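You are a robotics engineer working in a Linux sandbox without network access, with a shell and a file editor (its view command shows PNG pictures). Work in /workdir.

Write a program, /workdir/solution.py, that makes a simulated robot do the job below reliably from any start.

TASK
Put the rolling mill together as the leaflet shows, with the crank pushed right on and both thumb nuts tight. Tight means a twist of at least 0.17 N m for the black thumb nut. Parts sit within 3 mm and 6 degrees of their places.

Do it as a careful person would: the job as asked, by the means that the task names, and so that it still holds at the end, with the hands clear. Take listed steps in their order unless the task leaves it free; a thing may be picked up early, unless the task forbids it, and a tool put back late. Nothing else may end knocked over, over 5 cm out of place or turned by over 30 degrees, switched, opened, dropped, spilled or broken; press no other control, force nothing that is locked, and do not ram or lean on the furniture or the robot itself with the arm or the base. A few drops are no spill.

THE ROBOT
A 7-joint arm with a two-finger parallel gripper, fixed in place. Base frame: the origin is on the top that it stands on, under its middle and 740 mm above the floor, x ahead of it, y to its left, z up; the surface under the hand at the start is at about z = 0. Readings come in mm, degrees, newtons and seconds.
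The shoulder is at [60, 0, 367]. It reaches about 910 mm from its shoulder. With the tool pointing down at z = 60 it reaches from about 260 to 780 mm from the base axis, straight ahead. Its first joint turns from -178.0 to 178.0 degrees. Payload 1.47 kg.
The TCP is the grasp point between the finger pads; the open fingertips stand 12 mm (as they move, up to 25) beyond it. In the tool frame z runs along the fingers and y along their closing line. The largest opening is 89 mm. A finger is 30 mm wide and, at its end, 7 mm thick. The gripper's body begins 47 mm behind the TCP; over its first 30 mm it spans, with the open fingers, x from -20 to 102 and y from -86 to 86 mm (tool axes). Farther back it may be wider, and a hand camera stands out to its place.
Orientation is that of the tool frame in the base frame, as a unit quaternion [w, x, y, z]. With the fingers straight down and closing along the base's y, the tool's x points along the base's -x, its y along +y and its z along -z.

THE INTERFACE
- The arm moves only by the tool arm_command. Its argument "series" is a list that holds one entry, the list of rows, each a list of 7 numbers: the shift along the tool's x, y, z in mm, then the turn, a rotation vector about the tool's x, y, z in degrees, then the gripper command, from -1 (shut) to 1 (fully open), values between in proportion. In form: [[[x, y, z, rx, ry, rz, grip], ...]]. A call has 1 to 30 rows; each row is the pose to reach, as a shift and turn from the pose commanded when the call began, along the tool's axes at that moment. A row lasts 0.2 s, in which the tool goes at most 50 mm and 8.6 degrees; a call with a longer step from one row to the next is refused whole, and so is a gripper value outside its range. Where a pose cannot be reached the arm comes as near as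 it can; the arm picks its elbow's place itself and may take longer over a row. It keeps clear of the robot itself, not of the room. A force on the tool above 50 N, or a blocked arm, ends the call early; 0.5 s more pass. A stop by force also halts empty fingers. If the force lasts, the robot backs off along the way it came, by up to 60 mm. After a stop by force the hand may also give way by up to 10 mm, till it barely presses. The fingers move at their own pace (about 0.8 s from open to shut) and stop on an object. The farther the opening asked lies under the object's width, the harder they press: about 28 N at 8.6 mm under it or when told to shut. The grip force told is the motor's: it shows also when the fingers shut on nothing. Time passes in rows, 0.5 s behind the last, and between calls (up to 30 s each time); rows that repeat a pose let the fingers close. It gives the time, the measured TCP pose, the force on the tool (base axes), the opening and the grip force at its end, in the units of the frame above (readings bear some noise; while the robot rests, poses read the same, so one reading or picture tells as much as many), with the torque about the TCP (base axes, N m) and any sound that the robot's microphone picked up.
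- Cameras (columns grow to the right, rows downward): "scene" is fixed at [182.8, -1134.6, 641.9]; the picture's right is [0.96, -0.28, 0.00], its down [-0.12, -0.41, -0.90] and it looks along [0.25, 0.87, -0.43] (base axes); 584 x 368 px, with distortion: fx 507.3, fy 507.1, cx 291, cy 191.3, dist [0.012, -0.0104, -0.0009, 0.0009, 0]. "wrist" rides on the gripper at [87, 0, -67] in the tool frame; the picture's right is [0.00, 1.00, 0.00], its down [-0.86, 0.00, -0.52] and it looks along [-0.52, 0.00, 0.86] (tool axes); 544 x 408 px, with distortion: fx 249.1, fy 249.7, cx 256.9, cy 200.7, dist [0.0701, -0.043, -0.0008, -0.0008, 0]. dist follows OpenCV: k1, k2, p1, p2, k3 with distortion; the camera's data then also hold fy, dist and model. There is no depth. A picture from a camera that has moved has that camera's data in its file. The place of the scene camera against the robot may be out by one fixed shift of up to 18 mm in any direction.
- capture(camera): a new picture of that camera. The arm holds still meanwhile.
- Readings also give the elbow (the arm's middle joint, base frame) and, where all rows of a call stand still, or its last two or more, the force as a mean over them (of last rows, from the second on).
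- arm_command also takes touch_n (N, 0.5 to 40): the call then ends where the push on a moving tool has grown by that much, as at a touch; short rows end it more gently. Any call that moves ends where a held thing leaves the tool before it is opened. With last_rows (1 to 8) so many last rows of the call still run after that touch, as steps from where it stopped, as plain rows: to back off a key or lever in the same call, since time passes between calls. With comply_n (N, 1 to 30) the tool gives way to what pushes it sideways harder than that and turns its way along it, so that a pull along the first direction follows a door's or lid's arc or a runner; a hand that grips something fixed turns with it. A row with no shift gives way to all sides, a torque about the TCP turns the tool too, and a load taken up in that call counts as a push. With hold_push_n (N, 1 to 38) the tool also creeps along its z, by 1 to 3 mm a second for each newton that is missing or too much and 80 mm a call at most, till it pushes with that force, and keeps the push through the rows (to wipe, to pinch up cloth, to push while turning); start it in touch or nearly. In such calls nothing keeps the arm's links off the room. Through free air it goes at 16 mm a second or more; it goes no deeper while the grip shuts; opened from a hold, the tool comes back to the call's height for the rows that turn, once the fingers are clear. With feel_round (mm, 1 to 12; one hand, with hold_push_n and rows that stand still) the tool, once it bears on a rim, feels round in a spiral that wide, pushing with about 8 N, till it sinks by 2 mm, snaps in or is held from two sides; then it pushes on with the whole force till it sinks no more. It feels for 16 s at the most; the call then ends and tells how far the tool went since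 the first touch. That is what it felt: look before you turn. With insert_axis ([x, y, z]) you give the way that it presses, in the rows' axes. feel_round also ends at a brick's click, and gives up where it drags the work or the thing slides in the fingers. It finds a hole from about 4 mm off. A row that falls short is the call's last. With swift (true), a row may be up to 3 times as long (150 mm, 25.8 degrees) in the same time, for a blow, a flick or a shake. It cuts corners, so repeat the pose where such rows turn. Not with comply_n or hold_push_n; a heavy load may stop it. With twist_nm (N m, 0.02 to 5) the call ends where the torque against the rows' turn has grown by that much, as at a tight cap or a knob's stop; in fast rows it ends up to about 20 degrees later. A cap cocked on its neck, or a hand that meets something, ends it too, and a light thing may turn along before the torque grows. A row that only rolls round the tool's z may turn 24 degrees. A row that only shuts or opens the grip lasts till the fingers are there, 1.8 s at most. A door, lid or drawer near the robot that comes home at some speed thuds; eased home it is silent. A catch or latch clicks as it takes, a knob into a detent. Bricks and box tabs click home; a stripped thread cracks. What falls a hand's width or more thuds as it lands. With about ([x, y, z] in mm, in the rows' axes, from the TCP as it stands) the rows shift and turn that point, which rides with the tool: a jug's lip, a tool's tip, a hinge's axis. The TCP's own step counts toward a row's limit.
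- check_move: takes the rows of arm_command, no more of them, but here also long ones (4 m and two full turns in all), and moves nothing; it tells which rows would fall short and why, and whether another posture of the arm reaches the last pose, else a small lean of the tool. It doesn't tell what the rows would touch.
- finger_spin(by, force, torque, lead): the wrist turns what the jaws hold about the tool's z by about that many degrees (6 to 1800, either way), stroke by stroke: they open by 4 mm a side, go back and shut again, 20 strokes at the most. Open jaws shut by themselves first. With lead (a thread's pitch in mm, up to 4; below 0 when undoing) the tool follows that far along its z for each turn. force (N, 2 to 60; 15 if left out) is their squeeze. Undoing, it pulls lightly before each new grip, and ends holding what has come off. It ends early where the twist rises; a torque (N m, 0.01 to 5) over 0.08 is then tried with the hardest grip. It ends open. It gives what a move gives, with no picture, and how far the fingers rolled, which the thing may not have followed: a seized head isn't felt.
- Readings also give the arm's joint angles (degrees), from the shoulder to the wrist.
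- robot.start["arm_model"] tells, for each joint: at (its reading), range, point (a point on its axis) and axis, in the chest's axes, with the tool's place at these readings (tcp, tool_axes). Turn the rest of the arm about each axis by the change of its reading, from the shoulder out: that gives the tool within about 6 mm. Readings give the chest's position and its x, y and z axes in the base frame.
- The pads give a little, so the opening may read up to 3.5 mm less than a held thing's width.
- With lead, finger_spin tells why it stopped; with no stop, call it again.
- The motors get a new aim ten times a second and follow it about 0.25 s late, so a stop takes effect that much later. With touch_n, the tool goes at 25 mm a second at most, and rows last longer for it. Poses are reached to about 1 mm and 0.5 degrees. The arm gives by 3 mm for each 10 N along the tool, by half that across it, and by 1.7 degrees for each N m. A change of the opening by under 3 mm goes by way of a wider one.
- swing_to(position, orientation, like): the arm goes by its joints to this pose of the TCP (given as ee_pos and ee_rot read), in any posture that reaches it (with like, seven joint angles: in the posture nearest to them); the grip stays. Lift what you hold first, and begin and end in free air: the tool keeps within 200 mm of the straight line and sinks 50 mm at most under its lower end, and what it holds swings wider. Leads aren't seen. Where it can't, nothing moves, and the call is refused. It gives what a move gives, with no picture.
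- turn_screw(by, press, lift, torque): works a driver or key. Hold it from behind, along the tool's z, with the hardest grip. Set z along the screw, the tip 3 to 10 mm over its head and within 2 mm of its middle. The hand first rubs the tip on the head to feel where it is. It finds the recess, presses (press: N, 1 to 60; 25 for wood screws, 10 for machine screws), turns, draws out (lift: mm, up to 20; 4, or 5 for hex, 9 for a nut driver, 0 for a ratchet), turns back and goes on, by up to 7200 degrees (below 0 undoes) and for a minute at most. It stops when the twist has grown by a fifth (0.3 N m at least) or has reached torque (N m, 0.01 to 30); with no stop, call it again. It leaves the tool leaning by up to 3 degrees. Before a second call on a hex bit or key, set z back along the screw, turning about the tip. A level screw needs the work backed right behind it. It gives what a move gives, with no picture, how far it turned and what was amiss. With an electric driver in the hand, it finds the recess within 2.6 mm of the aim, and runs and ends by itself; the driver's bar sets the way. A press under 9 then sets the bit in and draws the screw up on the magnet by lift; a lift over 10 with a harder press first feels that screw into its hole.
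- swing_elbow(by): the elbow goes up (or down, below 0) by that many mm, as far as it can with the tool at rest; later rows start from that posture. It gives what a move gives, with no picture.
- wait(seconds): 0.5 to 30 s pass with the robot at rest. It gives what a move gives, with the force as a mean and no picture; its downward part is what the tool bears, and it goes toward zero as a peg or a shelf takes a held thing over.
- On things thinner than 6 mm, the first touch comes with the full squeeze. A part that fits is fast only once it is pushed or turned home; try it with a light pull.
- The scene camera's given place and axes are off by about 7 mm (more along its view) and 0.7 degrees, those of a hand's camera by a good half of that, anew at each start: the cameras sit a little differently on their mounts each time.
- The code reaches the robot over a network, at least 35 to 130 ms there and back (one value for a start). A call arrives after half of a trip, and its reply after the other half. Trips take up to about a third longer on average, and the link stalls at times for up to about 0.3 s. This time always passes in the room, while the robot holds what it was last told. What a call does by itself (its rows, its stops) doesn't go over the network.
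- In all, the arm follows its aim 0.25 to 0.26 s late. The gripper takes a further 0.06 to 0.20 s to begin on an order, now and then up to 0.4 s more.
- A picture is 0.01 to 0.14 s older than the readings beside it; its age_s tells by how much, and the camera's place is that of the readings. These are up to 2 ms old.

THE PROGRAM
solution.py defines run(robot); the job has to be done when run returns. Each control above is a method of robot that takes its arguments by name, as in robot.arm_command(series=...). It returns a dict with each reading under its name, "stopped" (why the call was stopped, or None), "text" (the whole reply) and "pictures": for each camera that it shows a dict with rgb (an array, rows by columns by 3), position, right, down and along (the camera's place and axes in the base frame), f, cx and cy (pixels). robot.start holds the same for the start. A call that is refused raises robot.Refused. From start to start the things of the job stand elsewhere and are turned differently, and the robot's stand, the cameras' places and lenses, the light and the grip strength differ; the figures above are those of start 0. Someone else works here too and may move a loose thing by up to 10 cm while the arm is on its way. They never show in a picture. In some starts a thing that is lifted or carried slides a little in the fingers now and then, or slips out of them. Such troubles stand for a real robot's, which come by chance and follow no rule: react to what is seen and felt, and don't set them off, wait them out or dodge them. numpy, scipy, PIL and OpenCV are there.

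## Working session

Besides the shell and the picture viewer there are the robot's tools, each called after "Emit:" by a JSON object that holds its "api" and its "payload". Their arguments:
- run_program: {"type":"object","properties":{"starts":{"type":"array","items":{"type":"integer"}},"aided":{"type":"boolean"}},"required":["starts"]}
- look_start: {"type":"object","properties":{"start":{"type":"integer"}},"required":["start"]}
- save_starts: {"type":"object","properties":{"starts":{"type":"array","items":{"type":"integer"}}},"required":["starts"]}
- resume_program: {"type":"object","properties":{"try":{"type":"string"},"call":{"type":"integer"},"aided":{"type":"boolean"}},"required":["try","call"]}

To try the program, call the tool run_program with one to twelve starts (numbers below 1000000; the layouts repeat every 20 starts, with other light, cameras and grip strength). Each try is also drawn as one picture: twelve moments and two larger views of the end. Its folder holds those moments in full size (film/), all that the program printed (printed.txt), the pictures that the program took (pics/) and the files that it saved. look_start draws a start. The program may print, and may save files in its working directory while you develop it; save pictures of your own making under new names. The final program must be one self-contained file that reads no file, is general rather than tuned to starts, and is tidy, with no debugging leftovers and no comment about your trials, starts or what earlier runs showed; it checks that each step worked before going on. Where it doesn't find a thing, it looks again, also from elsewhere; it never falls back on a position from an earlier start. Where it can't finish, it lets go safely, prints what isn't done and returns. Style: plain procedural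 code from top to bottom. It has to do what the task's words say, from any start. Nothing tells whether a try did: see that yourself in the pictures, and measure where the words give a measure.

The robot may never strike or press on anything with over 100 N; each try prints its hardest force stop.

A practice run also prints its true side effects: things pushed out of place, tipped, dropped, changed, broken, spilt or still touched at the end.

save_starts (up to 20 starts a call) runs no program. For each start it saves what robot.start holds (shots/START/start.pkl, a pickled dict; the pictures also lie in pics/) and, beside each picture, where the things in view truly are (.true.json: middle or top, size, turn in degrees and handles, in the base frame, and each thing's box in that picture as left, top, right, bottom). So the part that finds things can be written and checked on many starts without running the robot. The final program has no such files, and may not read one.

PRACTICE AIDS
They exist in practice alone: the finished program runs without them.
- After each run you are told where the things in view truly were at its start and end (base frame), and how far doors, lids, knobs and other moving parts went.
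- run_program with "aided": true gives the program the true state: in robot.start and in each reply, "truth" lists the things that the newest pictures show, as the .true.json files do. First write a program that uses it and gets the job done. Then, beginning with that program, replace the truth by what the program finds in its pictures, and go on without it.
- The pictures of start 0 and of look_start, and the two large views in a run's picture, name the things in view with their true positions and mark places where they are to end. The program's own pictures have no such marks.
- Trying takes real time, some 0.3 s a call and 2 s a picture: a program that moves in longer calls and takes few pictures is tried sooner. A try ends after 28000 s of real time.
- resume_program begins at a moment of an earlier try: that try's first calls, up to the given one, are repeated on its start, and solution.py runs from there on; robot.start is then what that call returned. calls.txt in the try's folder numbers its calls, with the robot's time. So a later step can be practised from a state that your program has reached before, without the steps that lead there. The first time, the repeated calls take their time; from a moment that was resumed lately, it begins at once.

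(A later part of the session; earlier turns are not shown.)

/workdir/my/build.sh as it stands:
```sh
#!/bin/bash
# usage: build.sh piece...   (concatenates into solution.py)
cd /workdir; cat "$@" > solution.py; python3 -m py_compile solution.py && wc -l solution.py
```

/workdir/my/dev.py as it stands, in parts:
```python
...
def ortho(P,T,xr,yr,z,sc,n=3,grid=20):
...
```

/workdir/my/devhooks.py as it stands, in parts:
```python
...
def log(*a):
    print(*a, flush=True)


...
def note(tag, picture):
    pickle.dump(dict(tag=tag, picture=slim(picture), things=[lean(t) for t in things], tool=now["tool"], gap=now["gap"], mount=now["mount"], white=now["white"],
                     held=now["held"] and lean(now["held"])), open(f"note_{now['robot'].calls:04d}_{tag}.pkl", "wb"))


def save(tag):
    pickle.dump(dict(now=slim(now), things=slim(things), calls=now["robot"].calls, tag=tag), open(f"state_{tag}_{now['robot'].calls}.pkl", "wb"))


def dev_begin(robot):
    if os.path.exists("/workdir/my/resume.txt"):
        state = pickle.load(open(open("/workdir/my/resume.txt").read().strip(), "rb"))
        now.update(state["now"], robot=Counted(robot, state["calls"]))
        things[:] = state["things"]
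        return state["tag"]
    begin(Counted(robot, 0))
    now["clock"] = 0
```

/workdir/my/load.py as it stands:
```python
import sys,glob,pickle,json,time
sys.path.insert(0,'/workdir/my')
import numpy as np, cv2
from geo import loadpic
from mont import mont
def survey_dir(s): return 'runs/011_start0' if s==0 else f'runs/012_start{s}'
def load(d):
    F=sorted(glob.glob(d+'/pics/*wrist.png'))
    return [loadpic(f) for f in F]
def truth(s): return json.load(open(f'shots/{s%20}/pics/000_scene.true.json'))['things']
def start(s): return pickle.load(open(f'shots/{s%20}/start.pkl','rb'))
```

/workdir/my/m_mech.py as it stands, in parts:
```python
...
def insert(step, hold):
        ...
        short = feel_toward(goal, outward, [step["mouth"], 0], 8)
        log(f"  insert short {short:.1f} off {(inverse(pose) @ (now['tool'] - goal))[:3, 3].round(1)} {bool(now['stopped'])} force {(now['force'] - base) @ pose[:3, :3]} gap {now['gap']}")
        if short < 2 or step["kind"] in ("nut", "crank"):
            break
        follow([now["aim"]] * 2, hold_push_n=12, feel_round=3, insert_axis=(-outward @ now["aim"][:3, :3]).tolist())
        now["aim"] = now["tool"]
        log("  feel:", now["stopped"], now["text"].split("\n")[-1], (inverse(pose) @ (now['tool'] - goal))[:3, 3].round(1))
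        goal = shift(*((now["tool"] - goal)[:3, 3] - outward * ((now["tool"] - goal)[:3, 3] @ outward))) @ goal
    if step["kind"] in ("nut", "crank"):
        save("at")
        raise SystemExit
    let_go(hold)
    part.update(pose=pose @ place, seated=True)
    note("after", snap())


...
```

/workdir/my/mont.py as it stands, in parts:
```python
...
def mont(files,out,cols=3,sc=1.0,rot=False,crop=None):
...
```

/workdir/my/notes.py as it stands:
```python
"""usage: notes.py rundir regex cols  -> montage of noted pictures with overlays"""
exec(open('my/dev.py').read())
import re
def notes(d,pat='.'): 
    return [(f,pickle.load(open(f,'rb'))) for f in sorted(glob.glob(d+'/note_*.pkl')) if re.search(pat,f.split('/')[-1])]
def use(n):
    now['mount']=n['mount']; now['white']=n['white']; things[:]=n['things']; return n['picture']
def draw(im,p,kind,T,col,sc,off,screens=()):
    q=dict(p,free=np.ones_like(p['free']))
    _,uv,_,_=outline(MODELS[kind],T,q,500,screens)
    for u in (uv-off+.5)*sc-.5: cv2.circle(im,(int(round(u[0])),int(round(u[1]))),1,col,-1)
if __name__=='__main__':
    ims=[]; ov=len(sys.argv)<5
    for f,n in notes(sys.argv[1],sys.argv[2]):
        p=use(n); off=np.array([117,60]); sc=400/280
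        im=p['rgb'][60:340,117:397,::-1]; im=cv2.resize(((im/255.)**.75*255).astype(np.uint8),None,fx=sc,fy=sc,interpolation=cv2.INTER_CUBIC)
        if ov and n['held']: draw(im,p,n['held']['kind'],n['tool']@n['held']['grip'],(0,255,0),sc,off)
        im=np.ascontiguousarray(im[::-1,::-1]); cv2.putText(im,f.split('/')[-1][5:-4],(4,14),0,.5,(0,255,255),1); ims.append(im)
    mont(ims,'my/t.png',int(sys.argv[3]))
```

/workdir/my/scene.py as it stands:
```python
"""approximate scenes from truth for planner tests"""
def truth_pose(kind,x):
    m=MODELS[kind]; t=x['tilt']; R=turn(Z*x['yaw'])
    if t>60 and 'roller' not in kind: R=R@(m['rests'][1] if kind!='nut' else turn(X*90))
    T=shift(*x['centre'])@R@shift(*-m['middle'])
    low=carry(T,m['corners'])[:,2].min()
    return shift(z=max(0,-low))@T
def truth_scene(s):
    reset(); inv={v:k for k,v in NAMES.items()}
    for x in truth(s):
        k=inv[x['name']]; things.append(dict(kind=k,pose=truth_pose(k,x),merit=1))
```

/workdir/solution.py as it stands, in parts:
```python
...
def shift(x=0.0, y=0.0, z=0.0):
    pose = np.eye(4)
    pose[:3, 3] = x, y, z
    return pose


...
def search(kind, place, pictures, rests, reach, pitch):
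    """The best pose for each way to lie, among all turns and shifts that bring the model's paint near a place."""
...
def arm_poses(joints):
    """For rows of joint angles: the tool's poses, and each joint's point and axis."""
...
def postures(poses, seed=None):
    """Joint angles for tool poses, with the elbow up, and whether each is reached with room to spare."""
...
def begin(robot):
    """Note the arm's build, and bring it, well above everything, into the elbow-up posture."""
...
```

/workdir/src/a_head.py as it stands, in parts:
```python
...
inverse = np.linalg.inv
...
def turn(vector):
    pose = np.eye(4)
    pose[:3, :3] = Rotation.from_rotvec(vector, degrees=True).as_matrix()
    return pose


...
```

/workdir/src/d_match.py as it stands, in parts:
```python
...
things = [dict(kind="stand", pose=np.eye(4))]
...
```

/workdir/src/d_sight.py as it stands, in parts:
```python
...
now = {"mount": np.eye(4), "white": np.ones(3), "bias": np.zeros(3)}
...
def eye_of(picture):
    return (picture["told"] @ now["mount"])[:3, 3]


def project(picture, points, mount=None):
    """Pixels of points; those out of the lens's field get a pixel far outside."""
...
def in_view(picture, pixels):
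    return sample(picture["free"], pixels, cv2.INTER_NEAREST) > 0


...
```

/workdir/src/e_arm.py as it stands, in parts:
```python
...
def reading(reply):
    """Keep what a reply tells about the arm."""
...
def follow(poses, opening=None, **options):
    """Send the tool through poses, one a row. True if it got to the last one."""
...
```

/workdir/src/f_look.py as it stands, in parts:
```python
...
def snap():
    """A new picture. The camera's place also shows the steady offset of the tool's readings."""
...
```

Emit:
{"api": "resume_program", "payload": {"try": "runs/015_start11", "call": 199}}

```text
start 11: the program ran to its end; ended at 376 s after 55 calls; force stops 0; side effects: mill nut0 is still touched; picture: runs/016_start11/film.png
truly, at the start (base frame, mm): rolling mill frame middle [482.0, 2.0, 74.0], turned 47.0 degrees; bronze bearing block middle [405.0, -129.0, 24.0], turned 103.0 degrees; bronze bearing block middle [453.0, -301.0, 20.0], turned -175.0 degrees; bronze bearing block middle [306.0, -397.0, 19.0], turned 88.0 degrees; bronze bearing block middle [294.0, -17.0, 20.0], turned -144.0 degrees; long shaft roller middle [264.0, -124.0, 28.0], turned 43.0 degrees; steel pressure block middle [601.0, -154.0, 6.0], turned -76.0 degrees; grooved roller middle [299.0, -181.0, 28.0], turned 43.0 degrees; steel pressure block middle [298.0, -285.0, 14.0], turned -70.0 degrees; yellow gear guard middle [386.0, 42.0, 54.0], turned -63.0 degrees; mill top plate middle [552.0, 164.0, 28.0], turned 24.0 degrees; brass adjusting gear middle [661.0, 74.0, 21.0], turned 45.0 degrees; brass adjusting gear middle [721.0, 134.0, 21.0], turned 45.0 degrees; red adjusting handle middle [776.0, 233.0, 34.0], turned 71.0 degrees;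 rolling mill crank middle [722.0, 301.0, 37.0], turned 86.0 degrees; black thumb nut middle [642.0, -53.0, 8.0], turned -141.0 degrees
truly, at the end (base frame, mm): rolling mill frame middle [482.0, 2.0, 74.0], turned 47.0 degrees; bronze bearing block middle [465.0, -17.0, 66.0], turned 47.0 degrees; bronze bearing block middle [520.0, 43.0, 66.0], turned -133.0 degrees; bronze bearing block middle [520.0, 43.0, 97.0], turned 47.0 degrees; bronze bearing block middle [465.0, -16.0, 97.0], turned -133.0 degrees; long shaft roller middle [498.0, 19.0, 66.0], turned 47.0 degrees; steel pressure block middle [465.0, -16.0, 118.0], turned -134.0 degrees; grooved roller middle [489.0, 10.0, 97.0], turned 47.0 degrees; steel pressure block middle [520.0, 43.0, 118.0], turned -133.0 degrees; yellow gear guard middle [449.0, -32.0, 66.0], turned 47.0 degrees; mill top plate middle [492.0, 14.0, 138.0], turned 46.0 degrees; brass adjusting gear middle [661.0, 74.0, 21.0], turned 45.0 degrees; brass adjusting gear middle [721.0, 134.0, 21.0], turned 45.0 degrees; red adjusting handle middle [776.0, 233.0, 34.0], turned 71.0 degrees; rolling mill crank middle [722.0, 301.0, 37.0], turned 86.0 degrees; black thumb nut middle [490.0, 70.0, 149.0], turned -137.0 degrees
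  examine guard [385.  43.  55.] [(0.8, [384.0, 42.0, 54.0], 0), (0.28, [379.0, 85.0, 52.0], 1), (0.27, [351.0, 45.0, 36.0], 89), (0.26, [339.0, 57.0, 10.0], 90), (0.25, [300.0, 18.0, 32.0], 88), (0.25, [299.0, 33.0, 4.0], 80)]
8 guard direct=True cost 0.7 call 203 t=300
  confirm flat=True merit 0.71 moved 0.7 0.9
  grasp short -0.1 None off [1.2 0.1 0.1] gap 44.1 of 44 force [ 0.16 -0.11  0.05]
  grip 0.62 [0.2 0.4 0.5] 0.5 0.65 [ 0.1  0.4 -0. ] 0.9
  lifted gap 44.1 force [-0.3 -0.6 -0.6]
  grip 0.72 [-0.7 -0.1  1. ] 0.2 0.70 [-0.2 -0.  -0. ] -0.1
  frame merit 0.66 moved [ 0.4 -0.7] -0.2 gap 44.1
  mouth off [1.7 1.2 0.6]
  insert short 6.7 off [0.7 0.5 6.7] True force [ 0.63392758 -0.09019879  2.7       ] gap 44.1
  feel: stopped in row 2: it sank and bears again, or is held from two sides; the commanded pose is now the measured one stopped in row 2: it sank and bears again, or is held from two sides; the commanded pose is now the measured one [-1.6  0.5 -0.6]
  insert short -0.9 off [ 1.6 -0.  -0.9] True force [0.39893691 1.47338024 2.2       ] gap 44.1
  examine plate [550. 164.  27.] [(0.76, [551.0, 164.0, 27.0], 0)]
9 plate direct=True cost 0.0 call 224 t=334
  confirm flat=True merit 0.74 moved 1.1 0.5
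  grasp short -1.0 None off [-1.  -0.2  0.8] gap 36.0 of 36 force [-0.18  0.    0.1 ]
  grip 0.66 [-0.2  0.4 -0.3] -0.3 0.66 [-0.4  0.3  0. ] -0.4
  lifted gap 36.0 force [ 0.5  0.2 -3.9]
  grip 0.67 [ 0.2  0.1 -0.2] 0.4 0.67 [0.1 0.1 0. ] 0.3
  frame merit 0.24 moved [0.5 0.1] -0.5 gap 36.0
  mouth off [-0.1  0.3 -1.2]
  insert short -0.1 off [-0.4 -0.1 -0.1] True force [-1.67113517  1.16931914  2.4       ] gap 36.0
  examine nut [642. -53.   8.] [(0.85, [641.0, -53.0, 7.0], 1), (0.45, [579.0, 28.0, 20.0], 66)]
10 nut direct=True cost 0.5 call 243 t=361
  confirm flat=True merit 0.86 moved 0.3 1.4
  grasp short -0.9 None off [0.1 1.3 0.9] gap 24.7 of 25 force [-0.13  0.09 -0.08]
  grip 0.43 [ 0.2  0.3 -0.2] 0.7 0.43 [-0.1  0.3  0. ] 0.5
  lifted gap 24.7 force [ 0.   0.2 -0.4]
  grip 0.59 [-0.9  0.1  0.8] 1.2 0.58 [-0.1  0.1 -0. ] 2.3
  frame merit 0.36 moved [-0.7  0.8] 0.5 gap 24.7
  mouth off [-0.1 -1.7  0.8]
  insert short 6.1 off [-0.4 -0.5  6.1] True force [ 2.1023081  -2.82671198 -0.8       ] gap 24.7
TROUBLE
```

```bash
cd /workdir; export OMP_NUM_THREADS=1 OPENBLAS_NUM_THREADS=1; ls runs/016_start11; tail -8 runs/016_start11/trace.txt | cut -c1-900; python3 my/notes.py runs/016_start11 'hover|after' 3
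```

```text
calls.txt
film
film.png
note_0203_examine.pkl
note_0203_examine2.pkl
note_0205_before.pkl
note_0209_closed.pkl
note_0212_hover.pkl
note_0220_after.pkl
note_0224_examine.pkl
note_0224_examine2.pkl
note_0226_before.pkl
note_0230_closed.pkl
note_0233_hover.pkl
note_0239_after.pkl
note_0243_examine.pkl
note_0243_examine2.pkl
note_0245_before.pkl
note_0249_closed.pkl
note_0252_hover.pkl
pics
printed.txt
solution.py
state_10_239.pkl
state_10_243.pkl
state_8_199.pkl
state_8_203.pkl
state_9_220.pkl
state_9_224.pkl
state_at_254.pkl
trace.txt
ERR [0.47, -1.6, 0.25] [-0.37, -0.09, -0.16] 247 arm_command {'touch_n': 6} rows=15 | clock: 368.1 | ee_pos: [642.3, -54.6, 30.3] | ee_rot: [0.001, 1.0, 0.008, 0.0] | ft_force: [-0.7, 0.7, 0.0] | ft_torque: [-0.03, 0.02, 0.0] | finger_gap: 42.9 | gripper_force: 0.1 | joint angles: [-7.9, 49.0, 2.8, 97.6, -4.0, 33.5, -3.6] | elbow: [312.3, -31.5, 519.7] | joints allow a turn about the tool's z of: [210.0, -200.0] | chest position: [-0.2, 0.0, 367.0] | chest axes: [[1.0, 0.0, 0.0], [0.0, 1.0, 0.0], [0.0, 0.0, 1.0]]
ERR [0.47, -1.6, 0.25] [-0.37, -0.09, -0.16] 248 arm_command {} rows=1 | clock: 369.7 | ee_pos: [642.3, -54.6, 30.3] | ee_rot: [0.001, 1.0, 0.008, 0.0] | ft_force: [0.6, -0.6, -0.5] | mean force: [-0.13, 0.09, -0.08] | ft_torque: [0.04, -0.05, 0.03] | finger_gap: 24.7 | gripper_force: 25.6 | joint angles: [-7.9, 49.0, 2.8, 97.6, -4.0, 33.5, -3.6] | elbow: [312.3, -31.5, 519.7] | joints allow a turn about the tool's z of: [210.0, -200.0] | chest position: [-0.2, 0.0, 367.0] | chest axes: [[1.0, 0.0, 0.0], [0.0, 1.0, 0.0], [0.0, 0.0, 1.0]]
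249 capture {'camera': 'wrist'} rows=0 | taken
ERR [0.05, 0.28, -0.51] [-0.43, -0.09, -0.04] 250 arm_command {} rows=4 | clock: 371.1 | ee_pos: [641.9, -52.4, 90.0] | ee_rot: [0.001, 1.0, 0.009, 0.0] | ft_force: [0.0, 0.2, -0.4] | ft_torque: [-0.05, 0.0, 0.01] | finger_gap: 24.7 | gripper_force: 26.0 | joint angles: [-8.0, 41.1, 3.2, 99.8, -3.6, 39.3, -3.8] | elbow: [290.3, -30.1, 550.7] | joints allow a turn about the tool's z of: [210.0, -200.0] | chest position: [-0.2, 0.0, 367.0] | chest axes: [[1.0, 0.0, 0.0], [0.0, 1.0, 0.0], [0.0, 0.0, 1.0]]
ERR [-0.43, -0.94, 0.32] [-0.43, -0.13, -0.11] 251 arm_command {} rows=7 | clock: 373.1 | ee_pos: [490.9, 68.9, 193.2] | ee_rot: [0.001, 0.998, 0.055, -0.004] | ft_force: [1.1, 0.9, 0.0] | ft_torque: [-0.03, -0.01, -0.02] | finger_gap: 24.7 | gripper_force: 25.5 | joint angles: [-0.2, 6.1, 9.3, 133.9, -1.6, 40.6, 4.0] | elbow: [142.9, 8.4, 654.2] | joints allow a turn about the tool's z of: [170.0, -180.0] | chest position: [-0.2, 0.0, 367.0] | chest axes: [[1.0, 0.0, 0.0], [0.0, 1.0, 0.0], [0.0, 0.0, 1.0]]
252 capture {'camera': 'wrist'} rows=0 | taken
ERR [1.38, -1.18, 0.45] [-0.32, -0.06, -0.2] 253 arm_command {} rows=1 | clock: 373.9 | ee_pos: [492.3, 69.4, 183.4] | ee_rot: [0.001, 0.998, 0.059, -0.025] | ft_force: [-0.6, -0.3, -0.1] | ft_torque: [0.0, -0.01, -0.01] | finger_gap: 24.7 | gripper_force: 26.1 | joint angles: [-0.2, 8.8, 9.3, 131.8, -1.8, 42.3, 3.6] | elbow: [156.7, 7.9, 648.5] | joints allow a turn about the tool's z of: [170.0, -180.0] | chest position: [-0.2, 0.0, 367.0] | chest axes: [[1.0, 0.0, 0.0], [0.0, 1.0, 0.0], [0.0, 0.0, 1.0]]
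254 arm_command {'touch_n': 8} rows=11 | clock: 375.9 | ee_pos: [491.2, 70.0, 172.3] | ee_rot: [0.001, 0.998, 0.059, -0.023] | ft_force: [2.9, -0.7, -0.9] | ft_torque: [-0.05, -0.07, -0.01] | finger_gap: 24.7 | gripper_force: 25.6 | joint angles: [0.0, 10.0, 9.2, 132.6, -2.3, 40.2, 4.1] | elbow: [160.4, 8.2, 646.2] | joints allow a turn about the tool's z of: [170.0, -180.0] | chest position: [-0.2, 0.0, 367.0] | chest axes: [[1.0, 0.0, 0.0], [0.0, 1.0, 0.0], [0.0, 0.0, 1.0]] | stopped in row 7: the force on the tool changed by as much as was asked; the commanded pose now lies on the row's line, as far along as the tool got
```

View /workdir/my/t.png

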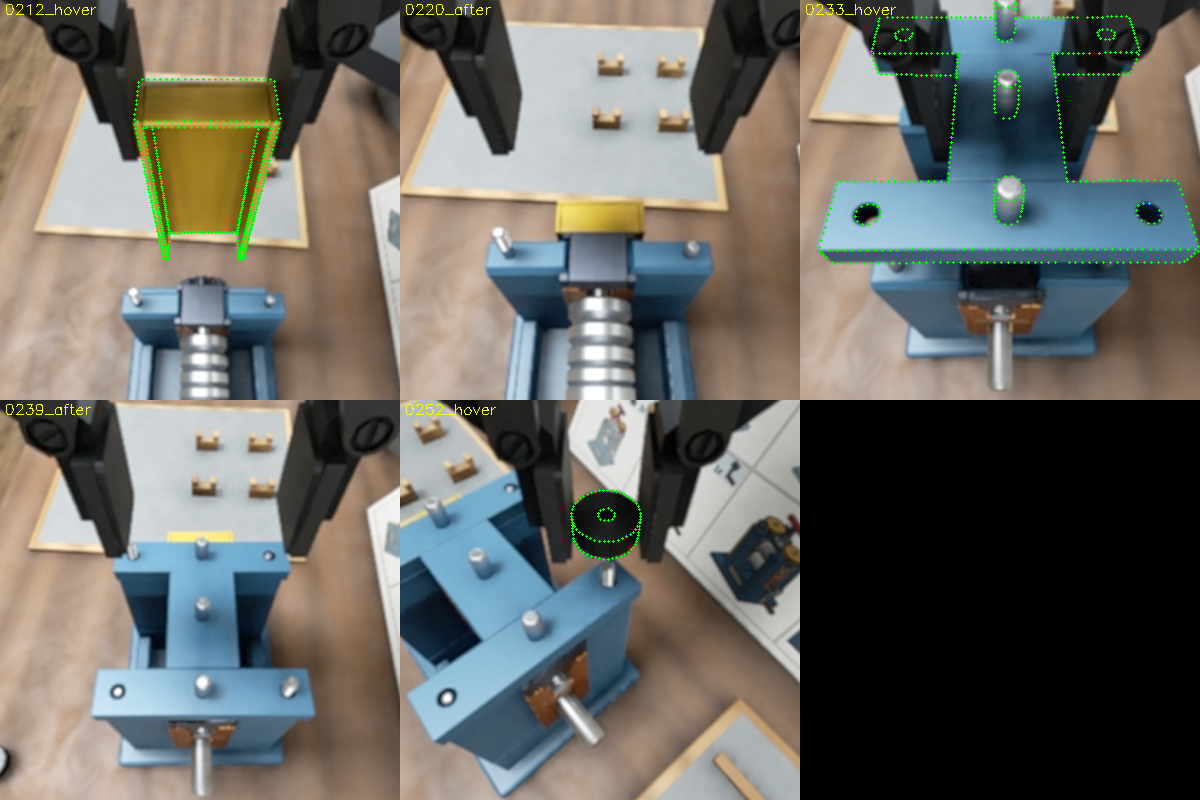

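```bash
cd /workdir; cat > my/m_exp.py <<'EOF'


def run(robot):
    dev_begin(robot)
    r = now["robot"]
    for k in range(3):
        rep = r.finger_spin(by=1440, force=15, torque=0.25, lead=1.0)
        reading(rep)
        print(rep["text"].replace("\n", " | "))
        print({a: b for a, b in rep.items() if a not in ("text", "pictures")}.keys())
        if rep["stopped"]:
            break
    note("after", snap())
EOF
echo /workdir/runs/016_start11/state_at_254.pkl > my/resume.txt; my/build.sh $(cat my/pieces) my/devhooks.py my/m_mech.py my/m_exp.py
```

```text
1448 solution.py
```

Emit:
{"api": "resume_program", "payload": {"try": "runs/016_start11", "call": 254}}

```text
start 11: the program ran to its end; ended at 380 s after 2 calls; force stops 0; side effects: none; picture: runs/017_start11/film.png
truly, at the start (base frame, mm): rolling mill frame middle [482.0, 2.0, 74.0], turned 47.0 degrees; bronze bearing block middle [405.0, -129.0, 24.0], turned 103.0 degrees; bronze bearing block middle [453.0, -301.0, 20.0], turned -175.0 degrees; bronze bearing block middle [306.0, -397.0, 19.0], turned 88.0 degrees; bronze bearing block middle [294.0, -17.0, 20.0], turned -144.0 degrees; long shaft roller middle [264.0, -124.0, 28.0], turned 43.0 degrees; steel pressure block middle [601.0, -154.0, 6.0], turned -76.0 degrees; grooved roller middle [299.0, -181.0, 28.0], turned 43.0 degrees; steel pressure block middle [298.0, -285.0, 14.0], turned -70.0 degrees; yellow gear guard middle [386.0, 42.0, 54.0], turned -63.0 degrees; mill top plate middle [552.0, 164.0, 28.0], turned 24.0 degrees; brass adjusting gear middle [661.0, 74.0, 21.0], turned 45.0 degrees; brass adjusting gear middle [721.0, 134.0, 21.0], turned 45.0 degrees; red adjusting handle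 middle [776.0, 233.0, 34.0], turned 71.0 degrees; rolling mill crank middle [722.0, 301.0, 37.0], turned 86.0 degrees; black thumb nut middle [642.0, -53.0, 8.0], turned -141.0 degrees
truly, at the end (base frame, mm): rolling mill frame middle [482.0, 2.0, 74.0], turned 47.0 degrees; bronze bearing block middle [465.0, -17.0, 66.0], turned 47.0 degrees; bronze bearing block middle [520.0, 43.0, 66.0], turned -133.0 degrees; bronze bearing block middle [520.0, 43.0, 97.0], turned 47.0 degrees; bronze bearing block middle [465.0, -16.0, 97.0], turned -133.0 degrees; long shaft roller middle [498.0, 19.0, 66.0], turned 47.0 degrees; steel pressure block middle [465.0, -16.0, 118.0], turned -134.0 degrees; grooved roller middle [489.0, 10.0, 97.0], turned 47.0 degrees; steel pressure block middle [520.0, 43.0, 118.0], turned -133.0 degrees; yellow gear guard middle [448.0, -32.0, 66.0], turned 47.0 degrees; mill top plate middle [492.0, 14.0, 138.0], turned 47.0 degrees; brass adjusting gear middle [661.0, 74.0, 21.0], turned 45.0 degrees; brass adjusting gear middle [721.0, 134.0, 21.0], turned 45.0 degrees; red adjusting handle middle [776.0, 233.0, 34.0], turned 71.0 degrees; rolling mill crank middle [722.0, 301.0, 37.0], turned 86.0 degrees; black thumb nut middle [642.0, -53.0, 8.0], turned -141.0 degrees
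clock: 379.6 | ee_pos: [492.2, 71.4, 180.5] | ee_rot: [0.001, 0.998, 0.058, -0.027] | ft_force: [0.1, 0.4, -0.5] | mean force: [0.06, 0.14, -0.02] | ft_torque: [-0.02, 0.02, -0.02] | finger_gap: 0.1 | gripper_force: 20.0 | joint angles: [-0.6, 9.5, 9.9, 131.5, -2.0, 42.2, 4.1] | elbow: [159.1, 7.3, 648.1] | chest position: [-0.2, 0.0, 367.0] | chest axes: [[1.0, 0.0, 0.0], [0.0, 1.0, 0.0], [0.0, 0.0, 1.0]] | fingers rolled: 0.0 | strokes: 0 | stopped: the jaws are shut, and hold nothing
dict_keys(['stopped', 'clock', 'ee_pos', 'ee_rot', 'ft_force', 'mean force', 'ft_torque', 'finger_gap', 'gripper_force', 'joint angles', 'elbow', 'chest position', 'chest axes', 'fingers rolled', 'strokes'])
```

```bash
cd /workdir; wc -l runs/01[4-7]_start11/calls.txt; tail -14 runs/016_start11/calls.txt | cut -c1-200; tail -14 runs/017_start11/calls.txt | cut -c1-200; ls runs/017_start11 runs/017_start11/film
```

```text
  146 runs/014_start11/calls.txt
  203 runs/015_start11/calls.txt
  254 runs/016_start11/calls.txt
  256 runs/017_start11/calls.txt
  859 total
241 356.7 s capture
242 360.9 s arm_command
243 360.9 s capture
244 363.3 s arm_command
245 363.4 s capture
246 364.5 s arm_command
247 368.1 s arm_command
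248 369.7 s arm_command
249 369.8 s capture
250 371.1 s arm_command
251 373.1 s arm_command
252 373.1 s capture
253 373.9 s arm_command
254 375.9 s arm_command
243 361.8 s capture
244 364.2 s arm_command
245 364.2 s capture
246 365.4 s arm_command
247 368.9 s arm_command
248 370.6 s arm_command
249 370.6 s capture
250 372.0 s arm_command
251 373.9 s arm_command
252 374.0 s capture
253 374.8 s arm_command
254 377.5 s arm_command
255 379.6 s finger_spin
256 379.6 s capture
runs/017_start11:
calls.txt
film
film.png
note_0256_after.pkl
pics
printed.txt
solution.py
trace.txt

runs/017_start11/film:
00_296s.png
01_296s.png
02_316s.png
03_316s.png
04_334s.png
05_334s.png
06_352s.png
07_352s.png
08_372s.png
09_372s.png
10_380s.png
11_380s.png
```

View /workdir/runs/017_start11/film.png

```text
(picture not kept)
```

```bash
cd /workdir
python3 - <<'EOF'
import re
s=open('my/devhooks.py').read()
s=s.replace('''        things[:] = state["things"]
''','''        things[:] = state["things"]
        reading(robot.start)
        now["aim"] = now["tool"]
''')
open('my/devhooks.py','w').write(s)
s=open('my/m_mech.py').read()
s=s.replace('''    if step["kind"] in ("nut", "crank"):
        save("at")
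        raise SystemExit
''','''    if step["kind"] == "nut":
        for k in range(4):
            rep = reading(now["robot"].finger_spin(by=1440, force=15, torque=0.25, lead=1.0))
            now["aim"] = now["tool"]
            log("  spin", rep["clock"], (inverse(pose) @ (now['tool'] - goal))[:3, 3].round(1), {a: b for a, b in rep.items() if a not in ("text", "pictures", "ee_pos", "ee_rot", "elbow", "chest position", "chest axes", "joint angles")})
            if rep["stopped"]:
                break
    if step["kind"] == "crank":
        for push in (10, 18, 28):
            follow([now["aim"]] * 2, hold_push_n=push, feel_round=3, insert_axis=(-outward @ now["aim"][:3, :3]).tolist())
            now["aim"] = now["tool"]
            log("  feel:", push, now["text"].split("chest axes")[-1][50:], (inverse(pose) @ (now['tool'] - goal))[:3, 3].round(1), (now['force'] - base) @ pose[:3, :3])
            note("push", snap())
''')
open('my/m_mech.py','w').write(s)
EOF
echo /workdir/runs/016_start11/state_10_239.pkl > my/resume.txt; my/build.sh $(cat my/pieces) my/devhooks.py my/m_mech.py
```

```text
1447 solution.py
```

Emit:
{"api": "resume_program", "payload": {"try": "runs/016_start11", "call": 239}}

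```text
start 11: the program ran to its end; ended at 629 s after 83 calls; force stops 0; side effects: none; picture: runs/018_start11/film.png
truly, at the start (base frame, mm): rolling mill frame middle [482.0, 2.0, 74.0], turned 47.0 degrees; bronze bearing block middle [405.0, -129.0, 24.0], turned 103.0 degrees; bronze bearing block middle [453.0, -301.0, 20.0], turned -175.0 degrees; bronze bearing block middle [306.0, -397.0, 19.0], turned 88.0 degrees; bronze bearing block middle [294.0, -17.0, 20.0], turned -144.0 degrees; long shaft roller middle [264.0, -124.0, 28.0], turned 43.0 degrees; steel pressure block middle [601.0, -154.0, 6.0], turned -76.0 degrees; grooved roller middle [299.0, -181.0, 28.0], turned 43.0 degrees; steel pressure block middle [298.0, -285.0, 14.0], turned -70.0 degrees; yellow gear guard middle [386.0, 42.0, 54.0], turned -63.0 degrees; mill top plate middle [552.0, 164.0, 28.0], turned 24.0 degrees; brass adjusting gear middle [661.0, 74.0, 21.0], turned 45.0 degrees; brass adjusting gear middle [721.0, 134.0, 21.0], turned 45.0 degrees; red adjusting handle middle [776.0, 233.0, 34.0], turned 71.0 degrees; rolling mill crank middle [722.0, 301.0, 37.0], turned 86.0 degrees; black thumb nut middle [642.0, -53.0, 8.0], turned -141.0 degrees
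truly, at the end (base frame, mm): rolling mill frame middle [482.0, 2.0, 74.0], turned 47.0 degrees; bronze bearing block middle [520.0, 43.0, 66.0], turned -133.0 degrees; bronze bearing block middle [520.0, 43.0, 97.0], turned 47.0 degrees; long shaft roller middle [498.0, 19.0, 66.0], turned 47.0 degrees; steel pressure block middle [465.0, -16.0, 118.0], turned -134.0 degrees; steel pressure block middle [520.0, 43.0, 118.0], turned -133.0 degrees; yellow gear guard middle [448.0, -32.0, 66.0], turned 47.0 degrees; mill top plate middle [492.0, 14.0, 138.0], turned 47.0 degrees; brass adjusting gear middle [465.0, -15.0, 141.0], turned 38.0 degrees; brass adjusting gear middle [721.0, 134.0, 21.0], turned 45.0 degrees; red adjusting handle middle [776.0, 233.0, 34.0], turned 71.0 degrees; rolling mill crank middle [722.0, 301.0, 37.0], turned 86.0 degrees; black thumb nut middle [490.0, 70.0, 143.0], turned -166.0 degrees; black thumb nut middle [493.0, -68.0, 20.0], turned -41.0 degrees; rolling mill leaflet middle [313.0, 204.0, 133.0], turned 40.0 degrees; roller board middle [326.0, -201.0, 15.0], turned 43.0 degrees
_gap': 35.3, 'gripper_force': 0.1, 'fingers rolled': 1090.0, 'strokes': 7}
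  spin 531.5 [ 0.1 -1.7 -1.7] {'stopped': 'the twist at the wrist rose to the torque asked for', 'clock': 531.5, 'ft_force': [0.2, 0.4, 0.2], 'mean force': [0.04, 0.28, -0.03], 'ft_torque': [0.03, -0.01, 0.01], 'finger_gap': 35.6, 'gripper_force': 0.0, 'fingers rolled': 94.0, 'strokes': 3}
  examine nut [828.  82.   8.] [(0.86, [827.0, 81.0, 7.0], 12)]
11 nut direct=False cost 8.7 call 265 t=544
SWING [1.  0.1] [ 41.  74. -50.  66.  36.  38.  44.] [ 14.  61.  -4.  67. -30.  37.  77.]
  confirm flat=False merit 0.72 moved 1.6 0.9
  loose merit 0.59 moved [0.3 1. ] tilt 12
  grasp short 0.2 None off [ 0.5 -0.9 -0.3] gap 24.7 of 25 force [-0.26  0.28  0.33]
  grip 0.74 [-3.   0.3  3. ] -1.4 0.68 [-0.6  0.4 -0. ] -0.0
  lifted gap 24.7 force [ 0.6  0.  -0.8]
  put down short -2.7 True force [-1.1  0.2  0.1]
11 nut direct=True cost 0.5 call 281 t=572
  confirm flat=True merit 0.89 moved 1.2 1.7
  grasp short -0.3 None off [-0.1  0.3  0.2] gap 24.4 of 25 force [ 0.08  0.09 -0.16]
  grip 0.57 [-1.2  0.2  1.1] -0.5 0.55 [-0.1  0.2  0. ] 0.4
  lifted gap 24.4 force [-0.6  0.8  1. ]
SWING [1.1 0.2] [-62.  11.  56. 134. -14.  41.   8.] [ -6.   5.  -0. 135.  -0.  40.  -2.]
  grip 0.00 [0. 0. 0.] 0.0 0.00 [0. 0. 0.] 0.0
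  frame merit 0.50 moved [-0.4 -1.2] -0.0 gap 0.1
  mouth off [-1.1 -0.2  0.3]
  insert short 5.2 off [ 0.3 -0.5  5.2] True force [-0.21838087 -0.20569346 -0.4       ] gap 0.1
  spin 589.6 [-0.5 -0.8  5. ] {'stopped': 'the jaws are shut, and hold nothing', 'clock': 589.6, 'ft_force': [-0.8, -0.1, 0.8], 'mean force': [-0.31, 0.06, 0.17], 'ft_torque': [0.01, 0.02, 0.0], 'finger_gap': 0.1, 'gripper_force': 21.2, 'fingers rolled': 0.0, 'strokes': 0}
  examine gear [660.  74.  19.] [(0.45, [662.0, 74.0, 21.0], 4)]
  examine gear [721. 135.  21.] [(0.31, [722.0, 135.0, 22.0], 6)]
12 gear direct=True cost 2.0 call 306 t=604
  confirm flat=True merit 0.48 moved 0.4 4.1
  grasp short 0.7 None off [-0.4 -0.1 -0.4] gap 46.1 of 48 force [ 0.09 -0.01  0.18]
  grip 0.36 [0.  0.1 0.2] -5.0 0.36 [0.3 0.2 0. ] -4.8
  lifted gap 46.1 force [-0.2 -0.5 -0.7]
SWING [2.5 0.5] [-71.  -3.  69. 146.   4.  30.  -2.] [ -2.   1.  -0. 141.  -0.  37.   1.]
  grip 0.35 [ 0.2  0.2 -3.7] -6.9 0.33 [-3.1 -0.6 -0. ] -10.4
  frame merit 0.21 moved [0.9 1.4] -0.0 gap 46.1
  mouth off [ 0.8 -1.   0.4]
  insert short -1.0 off [ 1.4 -1.1 -1. ] True force [ 1.39699689 -0.60695938  1.5       ] gap 45.6
TROUBLE none gear
```

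```bash
cd /workdir; head -14 runs/018_start11/printed.txt | cut -c1-420; grep -n "sound\|left the\|thud\|click" runs/018_start11/trace.txt | sed 's/ee_rot.*chest axes//' | cut -c1-400; sed -n '/ 29[0-3] /p' runs/018_start11/trace.txt | sed 's/elbow.*chest axes//' | cut -c1-500; export OMP_NUM_THREADS=1; python3 my/notes.py runs/018_start11 'examine\.|before|closed|hover|after' 5 >/dev/null; python3 -c "
import cv2; im=cv2.imread('my/t.png'); print(im.shape); cv2.imwrite('my/t.png',cv2.resize(im,None,fx=.7,fy=.7,interpolation=cv2.INTER_AREA))"
```

```text
  examine nut [642. -53.   8.] [(0.82, [642.0, -53.0, 8.0], 1)]
10 nut direct=True cost 0.5 call 243 t=362
  confirm flat=True merit 0.90 moved 1.3 1.5
  grasp short -0.9 None off [-0.3  1.6  1. ] gap 24.8 of 25 force [-0.16  0.15  0.07]
  grip 0.54 [0.1 0.3 0.1] 1.0 0.54 [ 0.2  0.3 -0. ] 1.1
  lifted gap 24.8 force [ 0.6 -0.8  0.5]
  grip 0.54 [-1.   0.1  0.9] 0.4 0.53 [-0.2  0.1 -0. ] 1.6
  frame merit 0.38 moved [-0.6  0.9] 0.5 gap 24.8
  mouth off [-0.4 -1.3  0.9]
  insert short 5.8 off [-0.3 -0.8  5.8] True force [-0.61304986 -1.53758573  1.6       ] gap 24.8
  spin 440.0 [ 0.2 -0.7  2.4] {'stopped': None, 'clock': 440.0, 'ft_force': [-0.3, -0.7, 0.5], 'mean force': [0.25, 0.06, -0.22], 'ft_torque': [0.03, -0.03, 0.02], 'finger_gap': 37.8, 'gripper_force': 0.0, 'fingers rolled': 1050.0, 'strokes': 7}
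  spin 508.5 [-0.4 -1.4 -1.2] {'stopped': None, 'clock': 508.5, 'ft_force': [-0.6, -0.7, -0.3], 'mean force': [-0.08, 0.02, -0.51], 'ft_torque': [-0.02, -0.01, -0.01], 'finger_gap': 35.3, 'gripper_force': 0.1, 'fingers rolled': 1090.0, 'strokes': 7}
  spin 531.5 [ 0.1 -1.7 -1.7] {'stopped': 'the twist at the wrist rose to the torque asked for', 'clock': 531.5, 'ft_force': [0.2, 0.4, 0.2], 'mean force': [0.04, 0.28, -0.03], 'ft_torque': [0.03, -0.01, 0.01], 'finger_gap': 35.6, 'gripper_force': 0.0, 'fingers rolled': 94.0, 'strokes': 3}
  examine nut [828.  82.   8.] [(0.86, [827.0, 81.0, 7.0], 12)]
50:ERR [-0.13, -0.07, -0.79] [-0.09, -0.04, -0.17] 289 arm_command {} rows=8 | clock: 583.7 | ee_pos: [492.9, -42.1, 192.2] | : [[1.0, 0.0, 0.0], [0.0, 1.0, 0.0], [0.0, 0.0, 1.0]] | heard: thud
51:290 swing_to {'position': [492.52393457617234, -42.71029141050334, 193.3087878689398], 'orientation': [np.float64(-9.190614886946668e-05), np.float64(0.9995936919330086), np.float64(-0.02831815648196074), np.float64(-0.0032441662195876663)], 'like': [-5.665490641761384, 5.427495707785373, -0.00034481053866544783, 134.79557180117158, -0.0034194353857798917, 39.77973533370228, -2.4197933585311295
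ERR [-0.59, -0.88, 0.32] [0.1, -0.03, 0.19] 292 arm_command {} rows=1 | clock: 585.5 | ee_pos: [493.2, -44.6, 183.8] | ee_rot: [-0.001, 1.0, -0.027, -0.003] | ft_force: [-0.1, 0.0, 0.9] | ft_torque: [0.01, 0.0, -0.01] | finger_gap: 0.1 | gripper_force: 21.3 | joint angles: [-61.4, 12.5, 55.5, 134.2, -15.9, 40.2, 9.0] | : [[1.0, 0.0, 0.0], [0.0, 1.0, 0.0], [0.0, 0.0, 1.0]]
(1600, 2000, 3)
```

View /workdir/my/t.png

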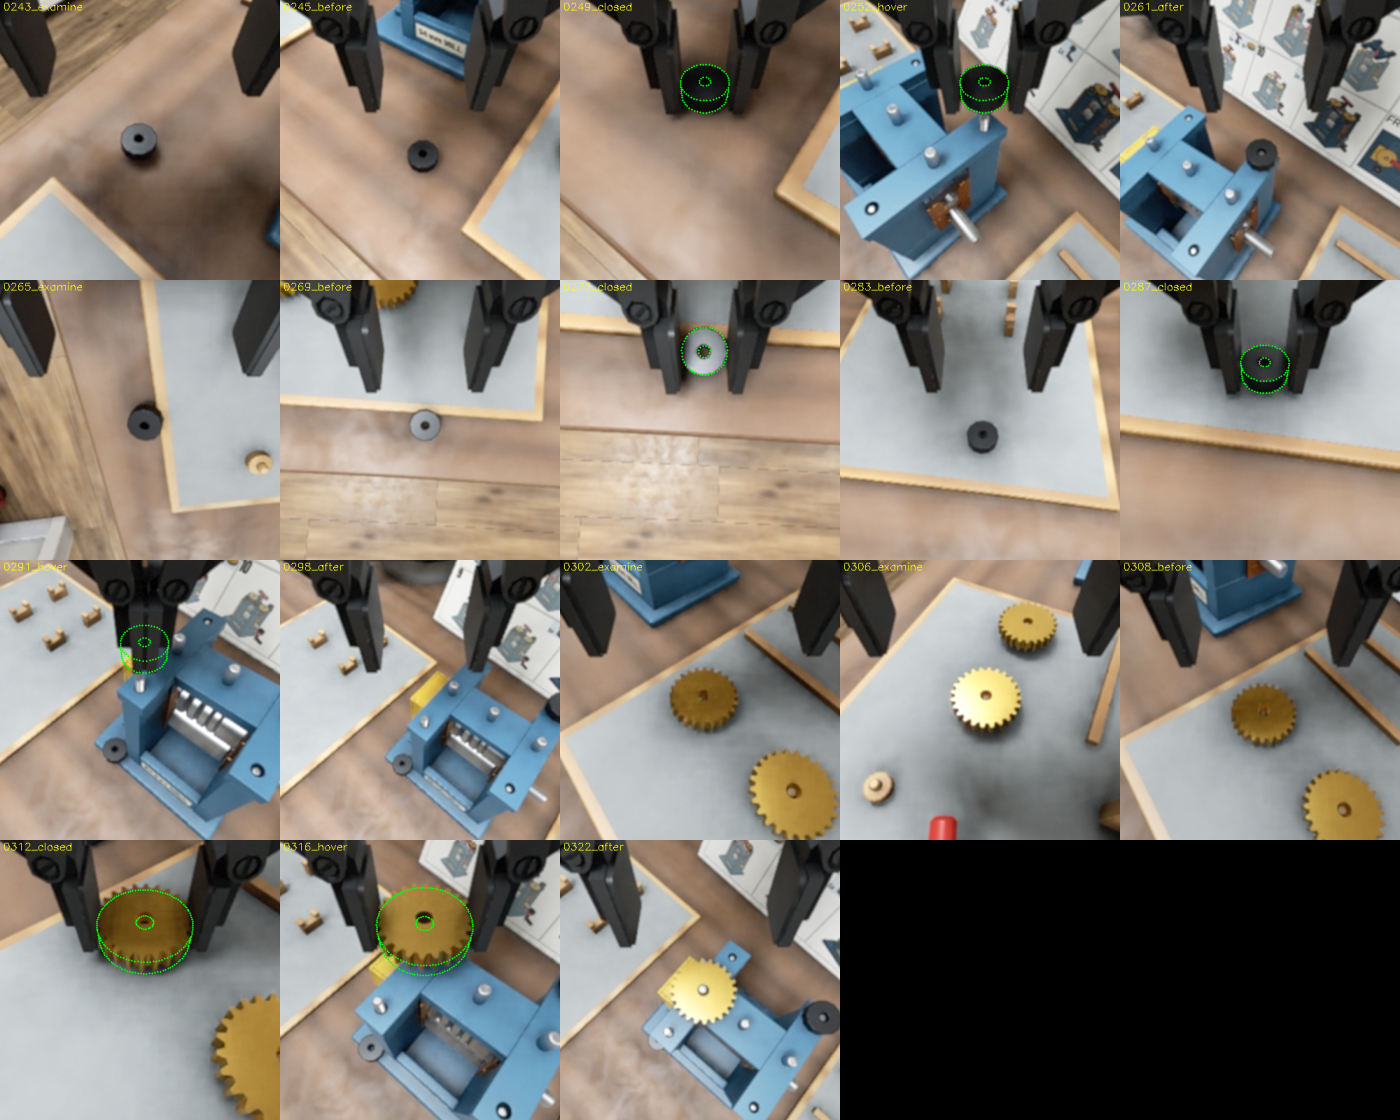

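```bash
cd /workdir
stat -c '%y %n' runs/018_start11/solution.py runs/018_start11/note_0243_examine.pkl runs/018_start11/note_0252_hover.pkl runs/018_start11/note_0261_after.pkl runs/018_start11/note_0322_after.pkl runs/018_start11/film.png | cut -c12-19,36-
cat > my/el.py <<'EOF'
exec(open('my/dev.py').read())
import re
st=pickle.load(open('shots/11/start.pkl','rb'))
class R: start=st
begin(R)
for f in sys.argv[1:]:
  o=[]
  for l in open(f):
    m=re.search(r'(\d+) (\w+) .*ee_pos: (\[.*?\]) \| ee_rot: (\[.*?\]).*joint angles: (\[.*?\]) \| elbow: (\[.*?\])',l)
    if not m: continue
    pos,q,j,e=[np.array(eval(m.group(i))) for i in (3,4,5,6)]
    T=shift(*pos);T[:3,:3]=Rotation.from_quat(q[[1,2,3,0]]).as_matrix()
    jp=postures([T])[0]; pe=arm_poses(jp)[1][0,3]
    o.append(f"{m.group(1)}:{np.linalg.norm(pe-e):.0f}/{(e-pe)[2]:.0f}")
  print(' '.join(o))
EOF
export OMP_NUM_THREADS=1; python3 my/el.py runs/014_start11/trace.txt runs/018_start11/trace.txt
```

```text
05:16:48 runs/018_start11/solution.py
05:18:33 runs/018_start11/note_0243_examine.pkl
05:18:54 runs/018_start11/note_0252_hover.pkl
05:24:27 runs/018_start11/note_0261_after.pkl
05:26:59 runs/018_start11/note_0322_after.pkl
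00:00:00 runs/018_start11/film.png
1:26/0 2:4/-2 3:8/-1 5:6/-1 7:21/-1 9:39/-2 11:67/-7 13:90/-13 15:123/-24 16:3/-2 18:27/-1 20:15/-0 22:7/-0 24:17/-1 26:58/-9 28:32/-11 30:49/-19 32:129/-27 33:3/-2 35:16/0 37:14/1 38:8/1 40:18/-1 41:21/-4 42:14/1 43:18/1 44:18/-0 46:19/1 47:10/-0 48:2/-0 50:4/-3 51:4/-1 52:4/0 54:3/1 55:3/1 56:3/2 57:2/1 59:35/-4 61:33/-3 62:37/-2 63:37/-2 64:36/-2 65:35/-2 67:35/-4 68:35/-3 69:6/2 71:4/-1 72:5/-2 73:6/2 75:5/-1 76:5/-2 77:4/0 78:2/-0 80:32/-4 82:2/1 83:1/0 84:3/0 85:1/0 86:1/0 88:1/1 89:7/-1 90:5/-1 92:10/-2 93:12/-2 94:11/1 96:14/-3 97:12/0 98:9/-1 99:7/-1 101:3/1 103:3/-2 104:8/-2 105:8/0 106:8/-1 107:8/-1 109:7/-2 110:2/1 111:3/1 113:6/2 114:7/-2 115:5/1 117:5/2 118:4/2 119:3/1 120:2/1 122:46/-8 124:50/-8 125:49/-8 126:50/-8 127:50/-8 128:51/-4 130:51/-6 131:48/-9 132:17/-4 133:27/-2 135:29/-2 136:28/-0 137:28/-1 138:25/-2 139:19/-0 140:31/-2 142:40/-3 143:41/-6 144:40/1 145:39/-3 146:38/-1
240:44/-6 242:6/1 244:1/-0 246:3/1 247:2/0 248:1/0 250:4/-1 251:3/2 253:8/3 254:6/-0 255:9/2 256:13/-2 257:5/-3 258:5/-3 259:4/-2 260:2/1 262:23/-9 264:9/0 266:78/-27 267:111/-46 268:3/1 270:3/-0 271:1/1 272:1/1 274:5/-3 275:87/-20 277:97/-24 278:100/-28 279:100/-28 280:105/-29 281:104/-22 282:61/-7 284:73/-7 285:68/-7 286:68/-7 288:71/-8 289:46/-3 290:47/-4 292:50/-5 293:59/-7 294:59/-6 295:61/-6 296:42/-4 297:2/-1 299:105/-30 301:138/-50 303:94/-37 305:116/-52 307:111/-34 309:111/-32 310:109/-30 311:109/-30 313:108/-30 314:16/-1 315:2/-0 317:3/-3 318:3/0 319:2/-0 320:5/-1 321:8/1
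```

```bash
cd /workdir; export OMP_NUM_THREADS=1; grep "^ERR.* 289 " runs/018_start11/trace.txt | grep -o "finger_gap[^|]*| gripper_force[^|]*"; cat my/fitdim.py | head -60; cat > my/g1.py <<'EOF'
exec(open('my/notes.py').read().split("if __name__")[0])
ims=[]
for f,n in notes('runs/018_start11','030[268]_(examine|before)'):
    p=use(n)
    for c in ([661,74],[721,134]):
        T=shift(*c)@turn(Z*45)
        if in_view(p,project(p,np.array([[*c,26.]])))[0] and np.linalg.norm(eye_of(p)-[*c,26])<200:
            ims.append(ortho([p],T,(-32,32),(-32,32),26,6,grid=32))
print(len(ims)); mont(ims[:3],'my/t.png',3)
EOF
python3 my/g1.py
```

```text
finger_gap: 1.4 | gripper_force: 1.9 
import sys; sys.path.insert(0,'my')
exec(open('src/a_head.py').read()); exec(open('src/b_solid.py').read())
from meas import *
from scipy.optimize import least_squares
def prep(p):
    if 'im' not in p: p['im']=cv2.GaussianBlur((p['rgb']/255.).astype(np.float32)**.8,(0,0),.5)
    return p['im']
def search(p,uv,nrm,reach,sigma):
    im=prep(p); off=np.arange(-reach-1,reach+1.01,.5); tan=nrm[:,::-1]*[1,-1]
    prof=0
    for t in(-1,0,1):
        q=(uv[:,None]+off[None,:,None]*nrm[:,None]+t*tan[:,None]).astype(np.float32)
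        prof=prof+cv2.remap(im,q[...,0],q[...,1],cv2.INTER_CUBIC)/3
    g=np.linalg.norm(prof[:,2:]-prof[:,:-2],axis=2); o=off[1:-1]
    pk=(g[:,1:-1]>=g[:,:-2])&(g[:,1:-1]>g[:,2:])
    sc=pk*np.minimum(g[:,1:-1],.15)*np.exp(-o[1:-1]**2/2/sigma**2)
    k=sc.argmax(1)+1; i=np.arange(len(uv)); a,b,c=g[i,k-1],g[i,k],g[i,k+1]
    d=o[k]+.25*(a-c)/np.minimum(a-2*b+c,-1e-9)
    w=np.where(sc.max(1)>0,np.clip((b-.015)/.06,0,1),0)
    return np.where(w>0,d,0),w
def fingers(uv): return ((uv[:,1]>235)&((uv[:,0]<170)|(uv[:,0]>345)))|(uv[:,1]>365)|(uv[:,0]<5)|(uv[:,0]>538)|(uv[:,1]<5)
def fitdim(build,dims,free,obs,spacing=1.5,sched=(4,3,2,1.5,1,1),posefree=(0,1,2,3,4,5),quiet=False):
    """obs: list of [pose,[pics]]"""
    dims=dict(dims)
    for sg in sched:
        m=make_model(*build(**dims),spacing=spacing)
        dP=[]
        for k in free:
            e=make_model(*build(**{**dims,k:dims[k]+.01}),spacing=50)['edges'][m['index']]
            dP.append((e[:,0]+(e[:,1]-e[:,0])*m['share'][:,None]-m['points'])/.01)
        Js=[];rs=[];ws=[];n=len(free)+6*len(obs)
        for oi,(T,pics) in enumerate(obs):
            for p in pics:
                s,_=edges_in_sight(m,carry(inverse(T),p['position']))
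                uv=proj(p,carry(T,m['points'][s])); ok=~fingers(uv); s=s[ok];uv=uv[ok]
                t=proj(p,carry(T,m['points'][s]+.1*m['tangents'][s]))-uv; nrm=unit(t)[:,::-1]*[1,-1]
                d,w=search(p,uv,nrm,int(sg*2+1),sg); w=w*np.clip(np.linalg.norm(t,axis=1)*10,0,1)
                J=np.zeros((len(s),n))
                for j,D in enumerate(dP): J[:,j]=((proj(p,carry(T,m['points'][s]+.1*D[s]))-uv)*nrm).sum(1)*10
                for j in posefree: J[:,len(free)+6*oi+j]=((proj(p,carry(nudge(T,np.eye(6)[j]*.1),m['points'][s]))-uv)*nrm).sum(1)*10
                Js.append(J);rs.append(d);ws.append(w)
        J=np.vstack(Js);r=np.concatenate(rs);w0=np.concatenate(ws);x=np.zeros(n)
        for it in range(8):
            w=w0/(1+((r-J@x)/(sg*.5))**2); H=J.T@(J*w[:,None])+np.eye(n)*.3; x=np.linalg.solve(H,J.T@(w*r))
        for j,k in enumerate(free): dims[k]+=x[j]
        for oi,o in enumerate(obs): o[0]=nudge(o[0],x[len(free)+6*oi:][:6])
    sd=np.sqrt(np.diag(np.linalg.inv(H)))*.5
    if not quiet:
        print(' '.join(f'{k}={dims[k]:.2f}({sd[j]:.2f})' for j,k in enumerate(free)),'med res',np.median(abs(r[w0>.5])).round(2))
        for T,_ in obs: print('  pose',T[:3,3].round(2),'yaw',yaw_of(T).round(2),'z axis',T[:3,2].round(4))
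    return dims,make_model(*build(**dims),spacing=spacing)
def overlay(m,T,p,sc=4,pad=8,gam=.6):
    s,_=edges_in_sight(m,carry(inverse(T),p['position'])); uv=proj(p,carry(T,m['points'][s]))
    a=np.maximum(uv.min(0)-pad,0).astype(int); b=(uv.max(0)+pad).astype(int)
    im=p['rgb'][a[1]:b[1],a[0]:b[0],::-1]; im=cv2.resize(((im/255.)**gam*255).astype(np.uint8),None,fx=sc,fy=sc,interpolation=cv2.INTER_CUBIC)
    for q in (uv-a+.5)*sc-.5: cv2.circle(im,(int(round(q[0])),int(round(q[1]))),1,(0,255,0),-1)
    return im[::-1,::-1].copy()
8
```

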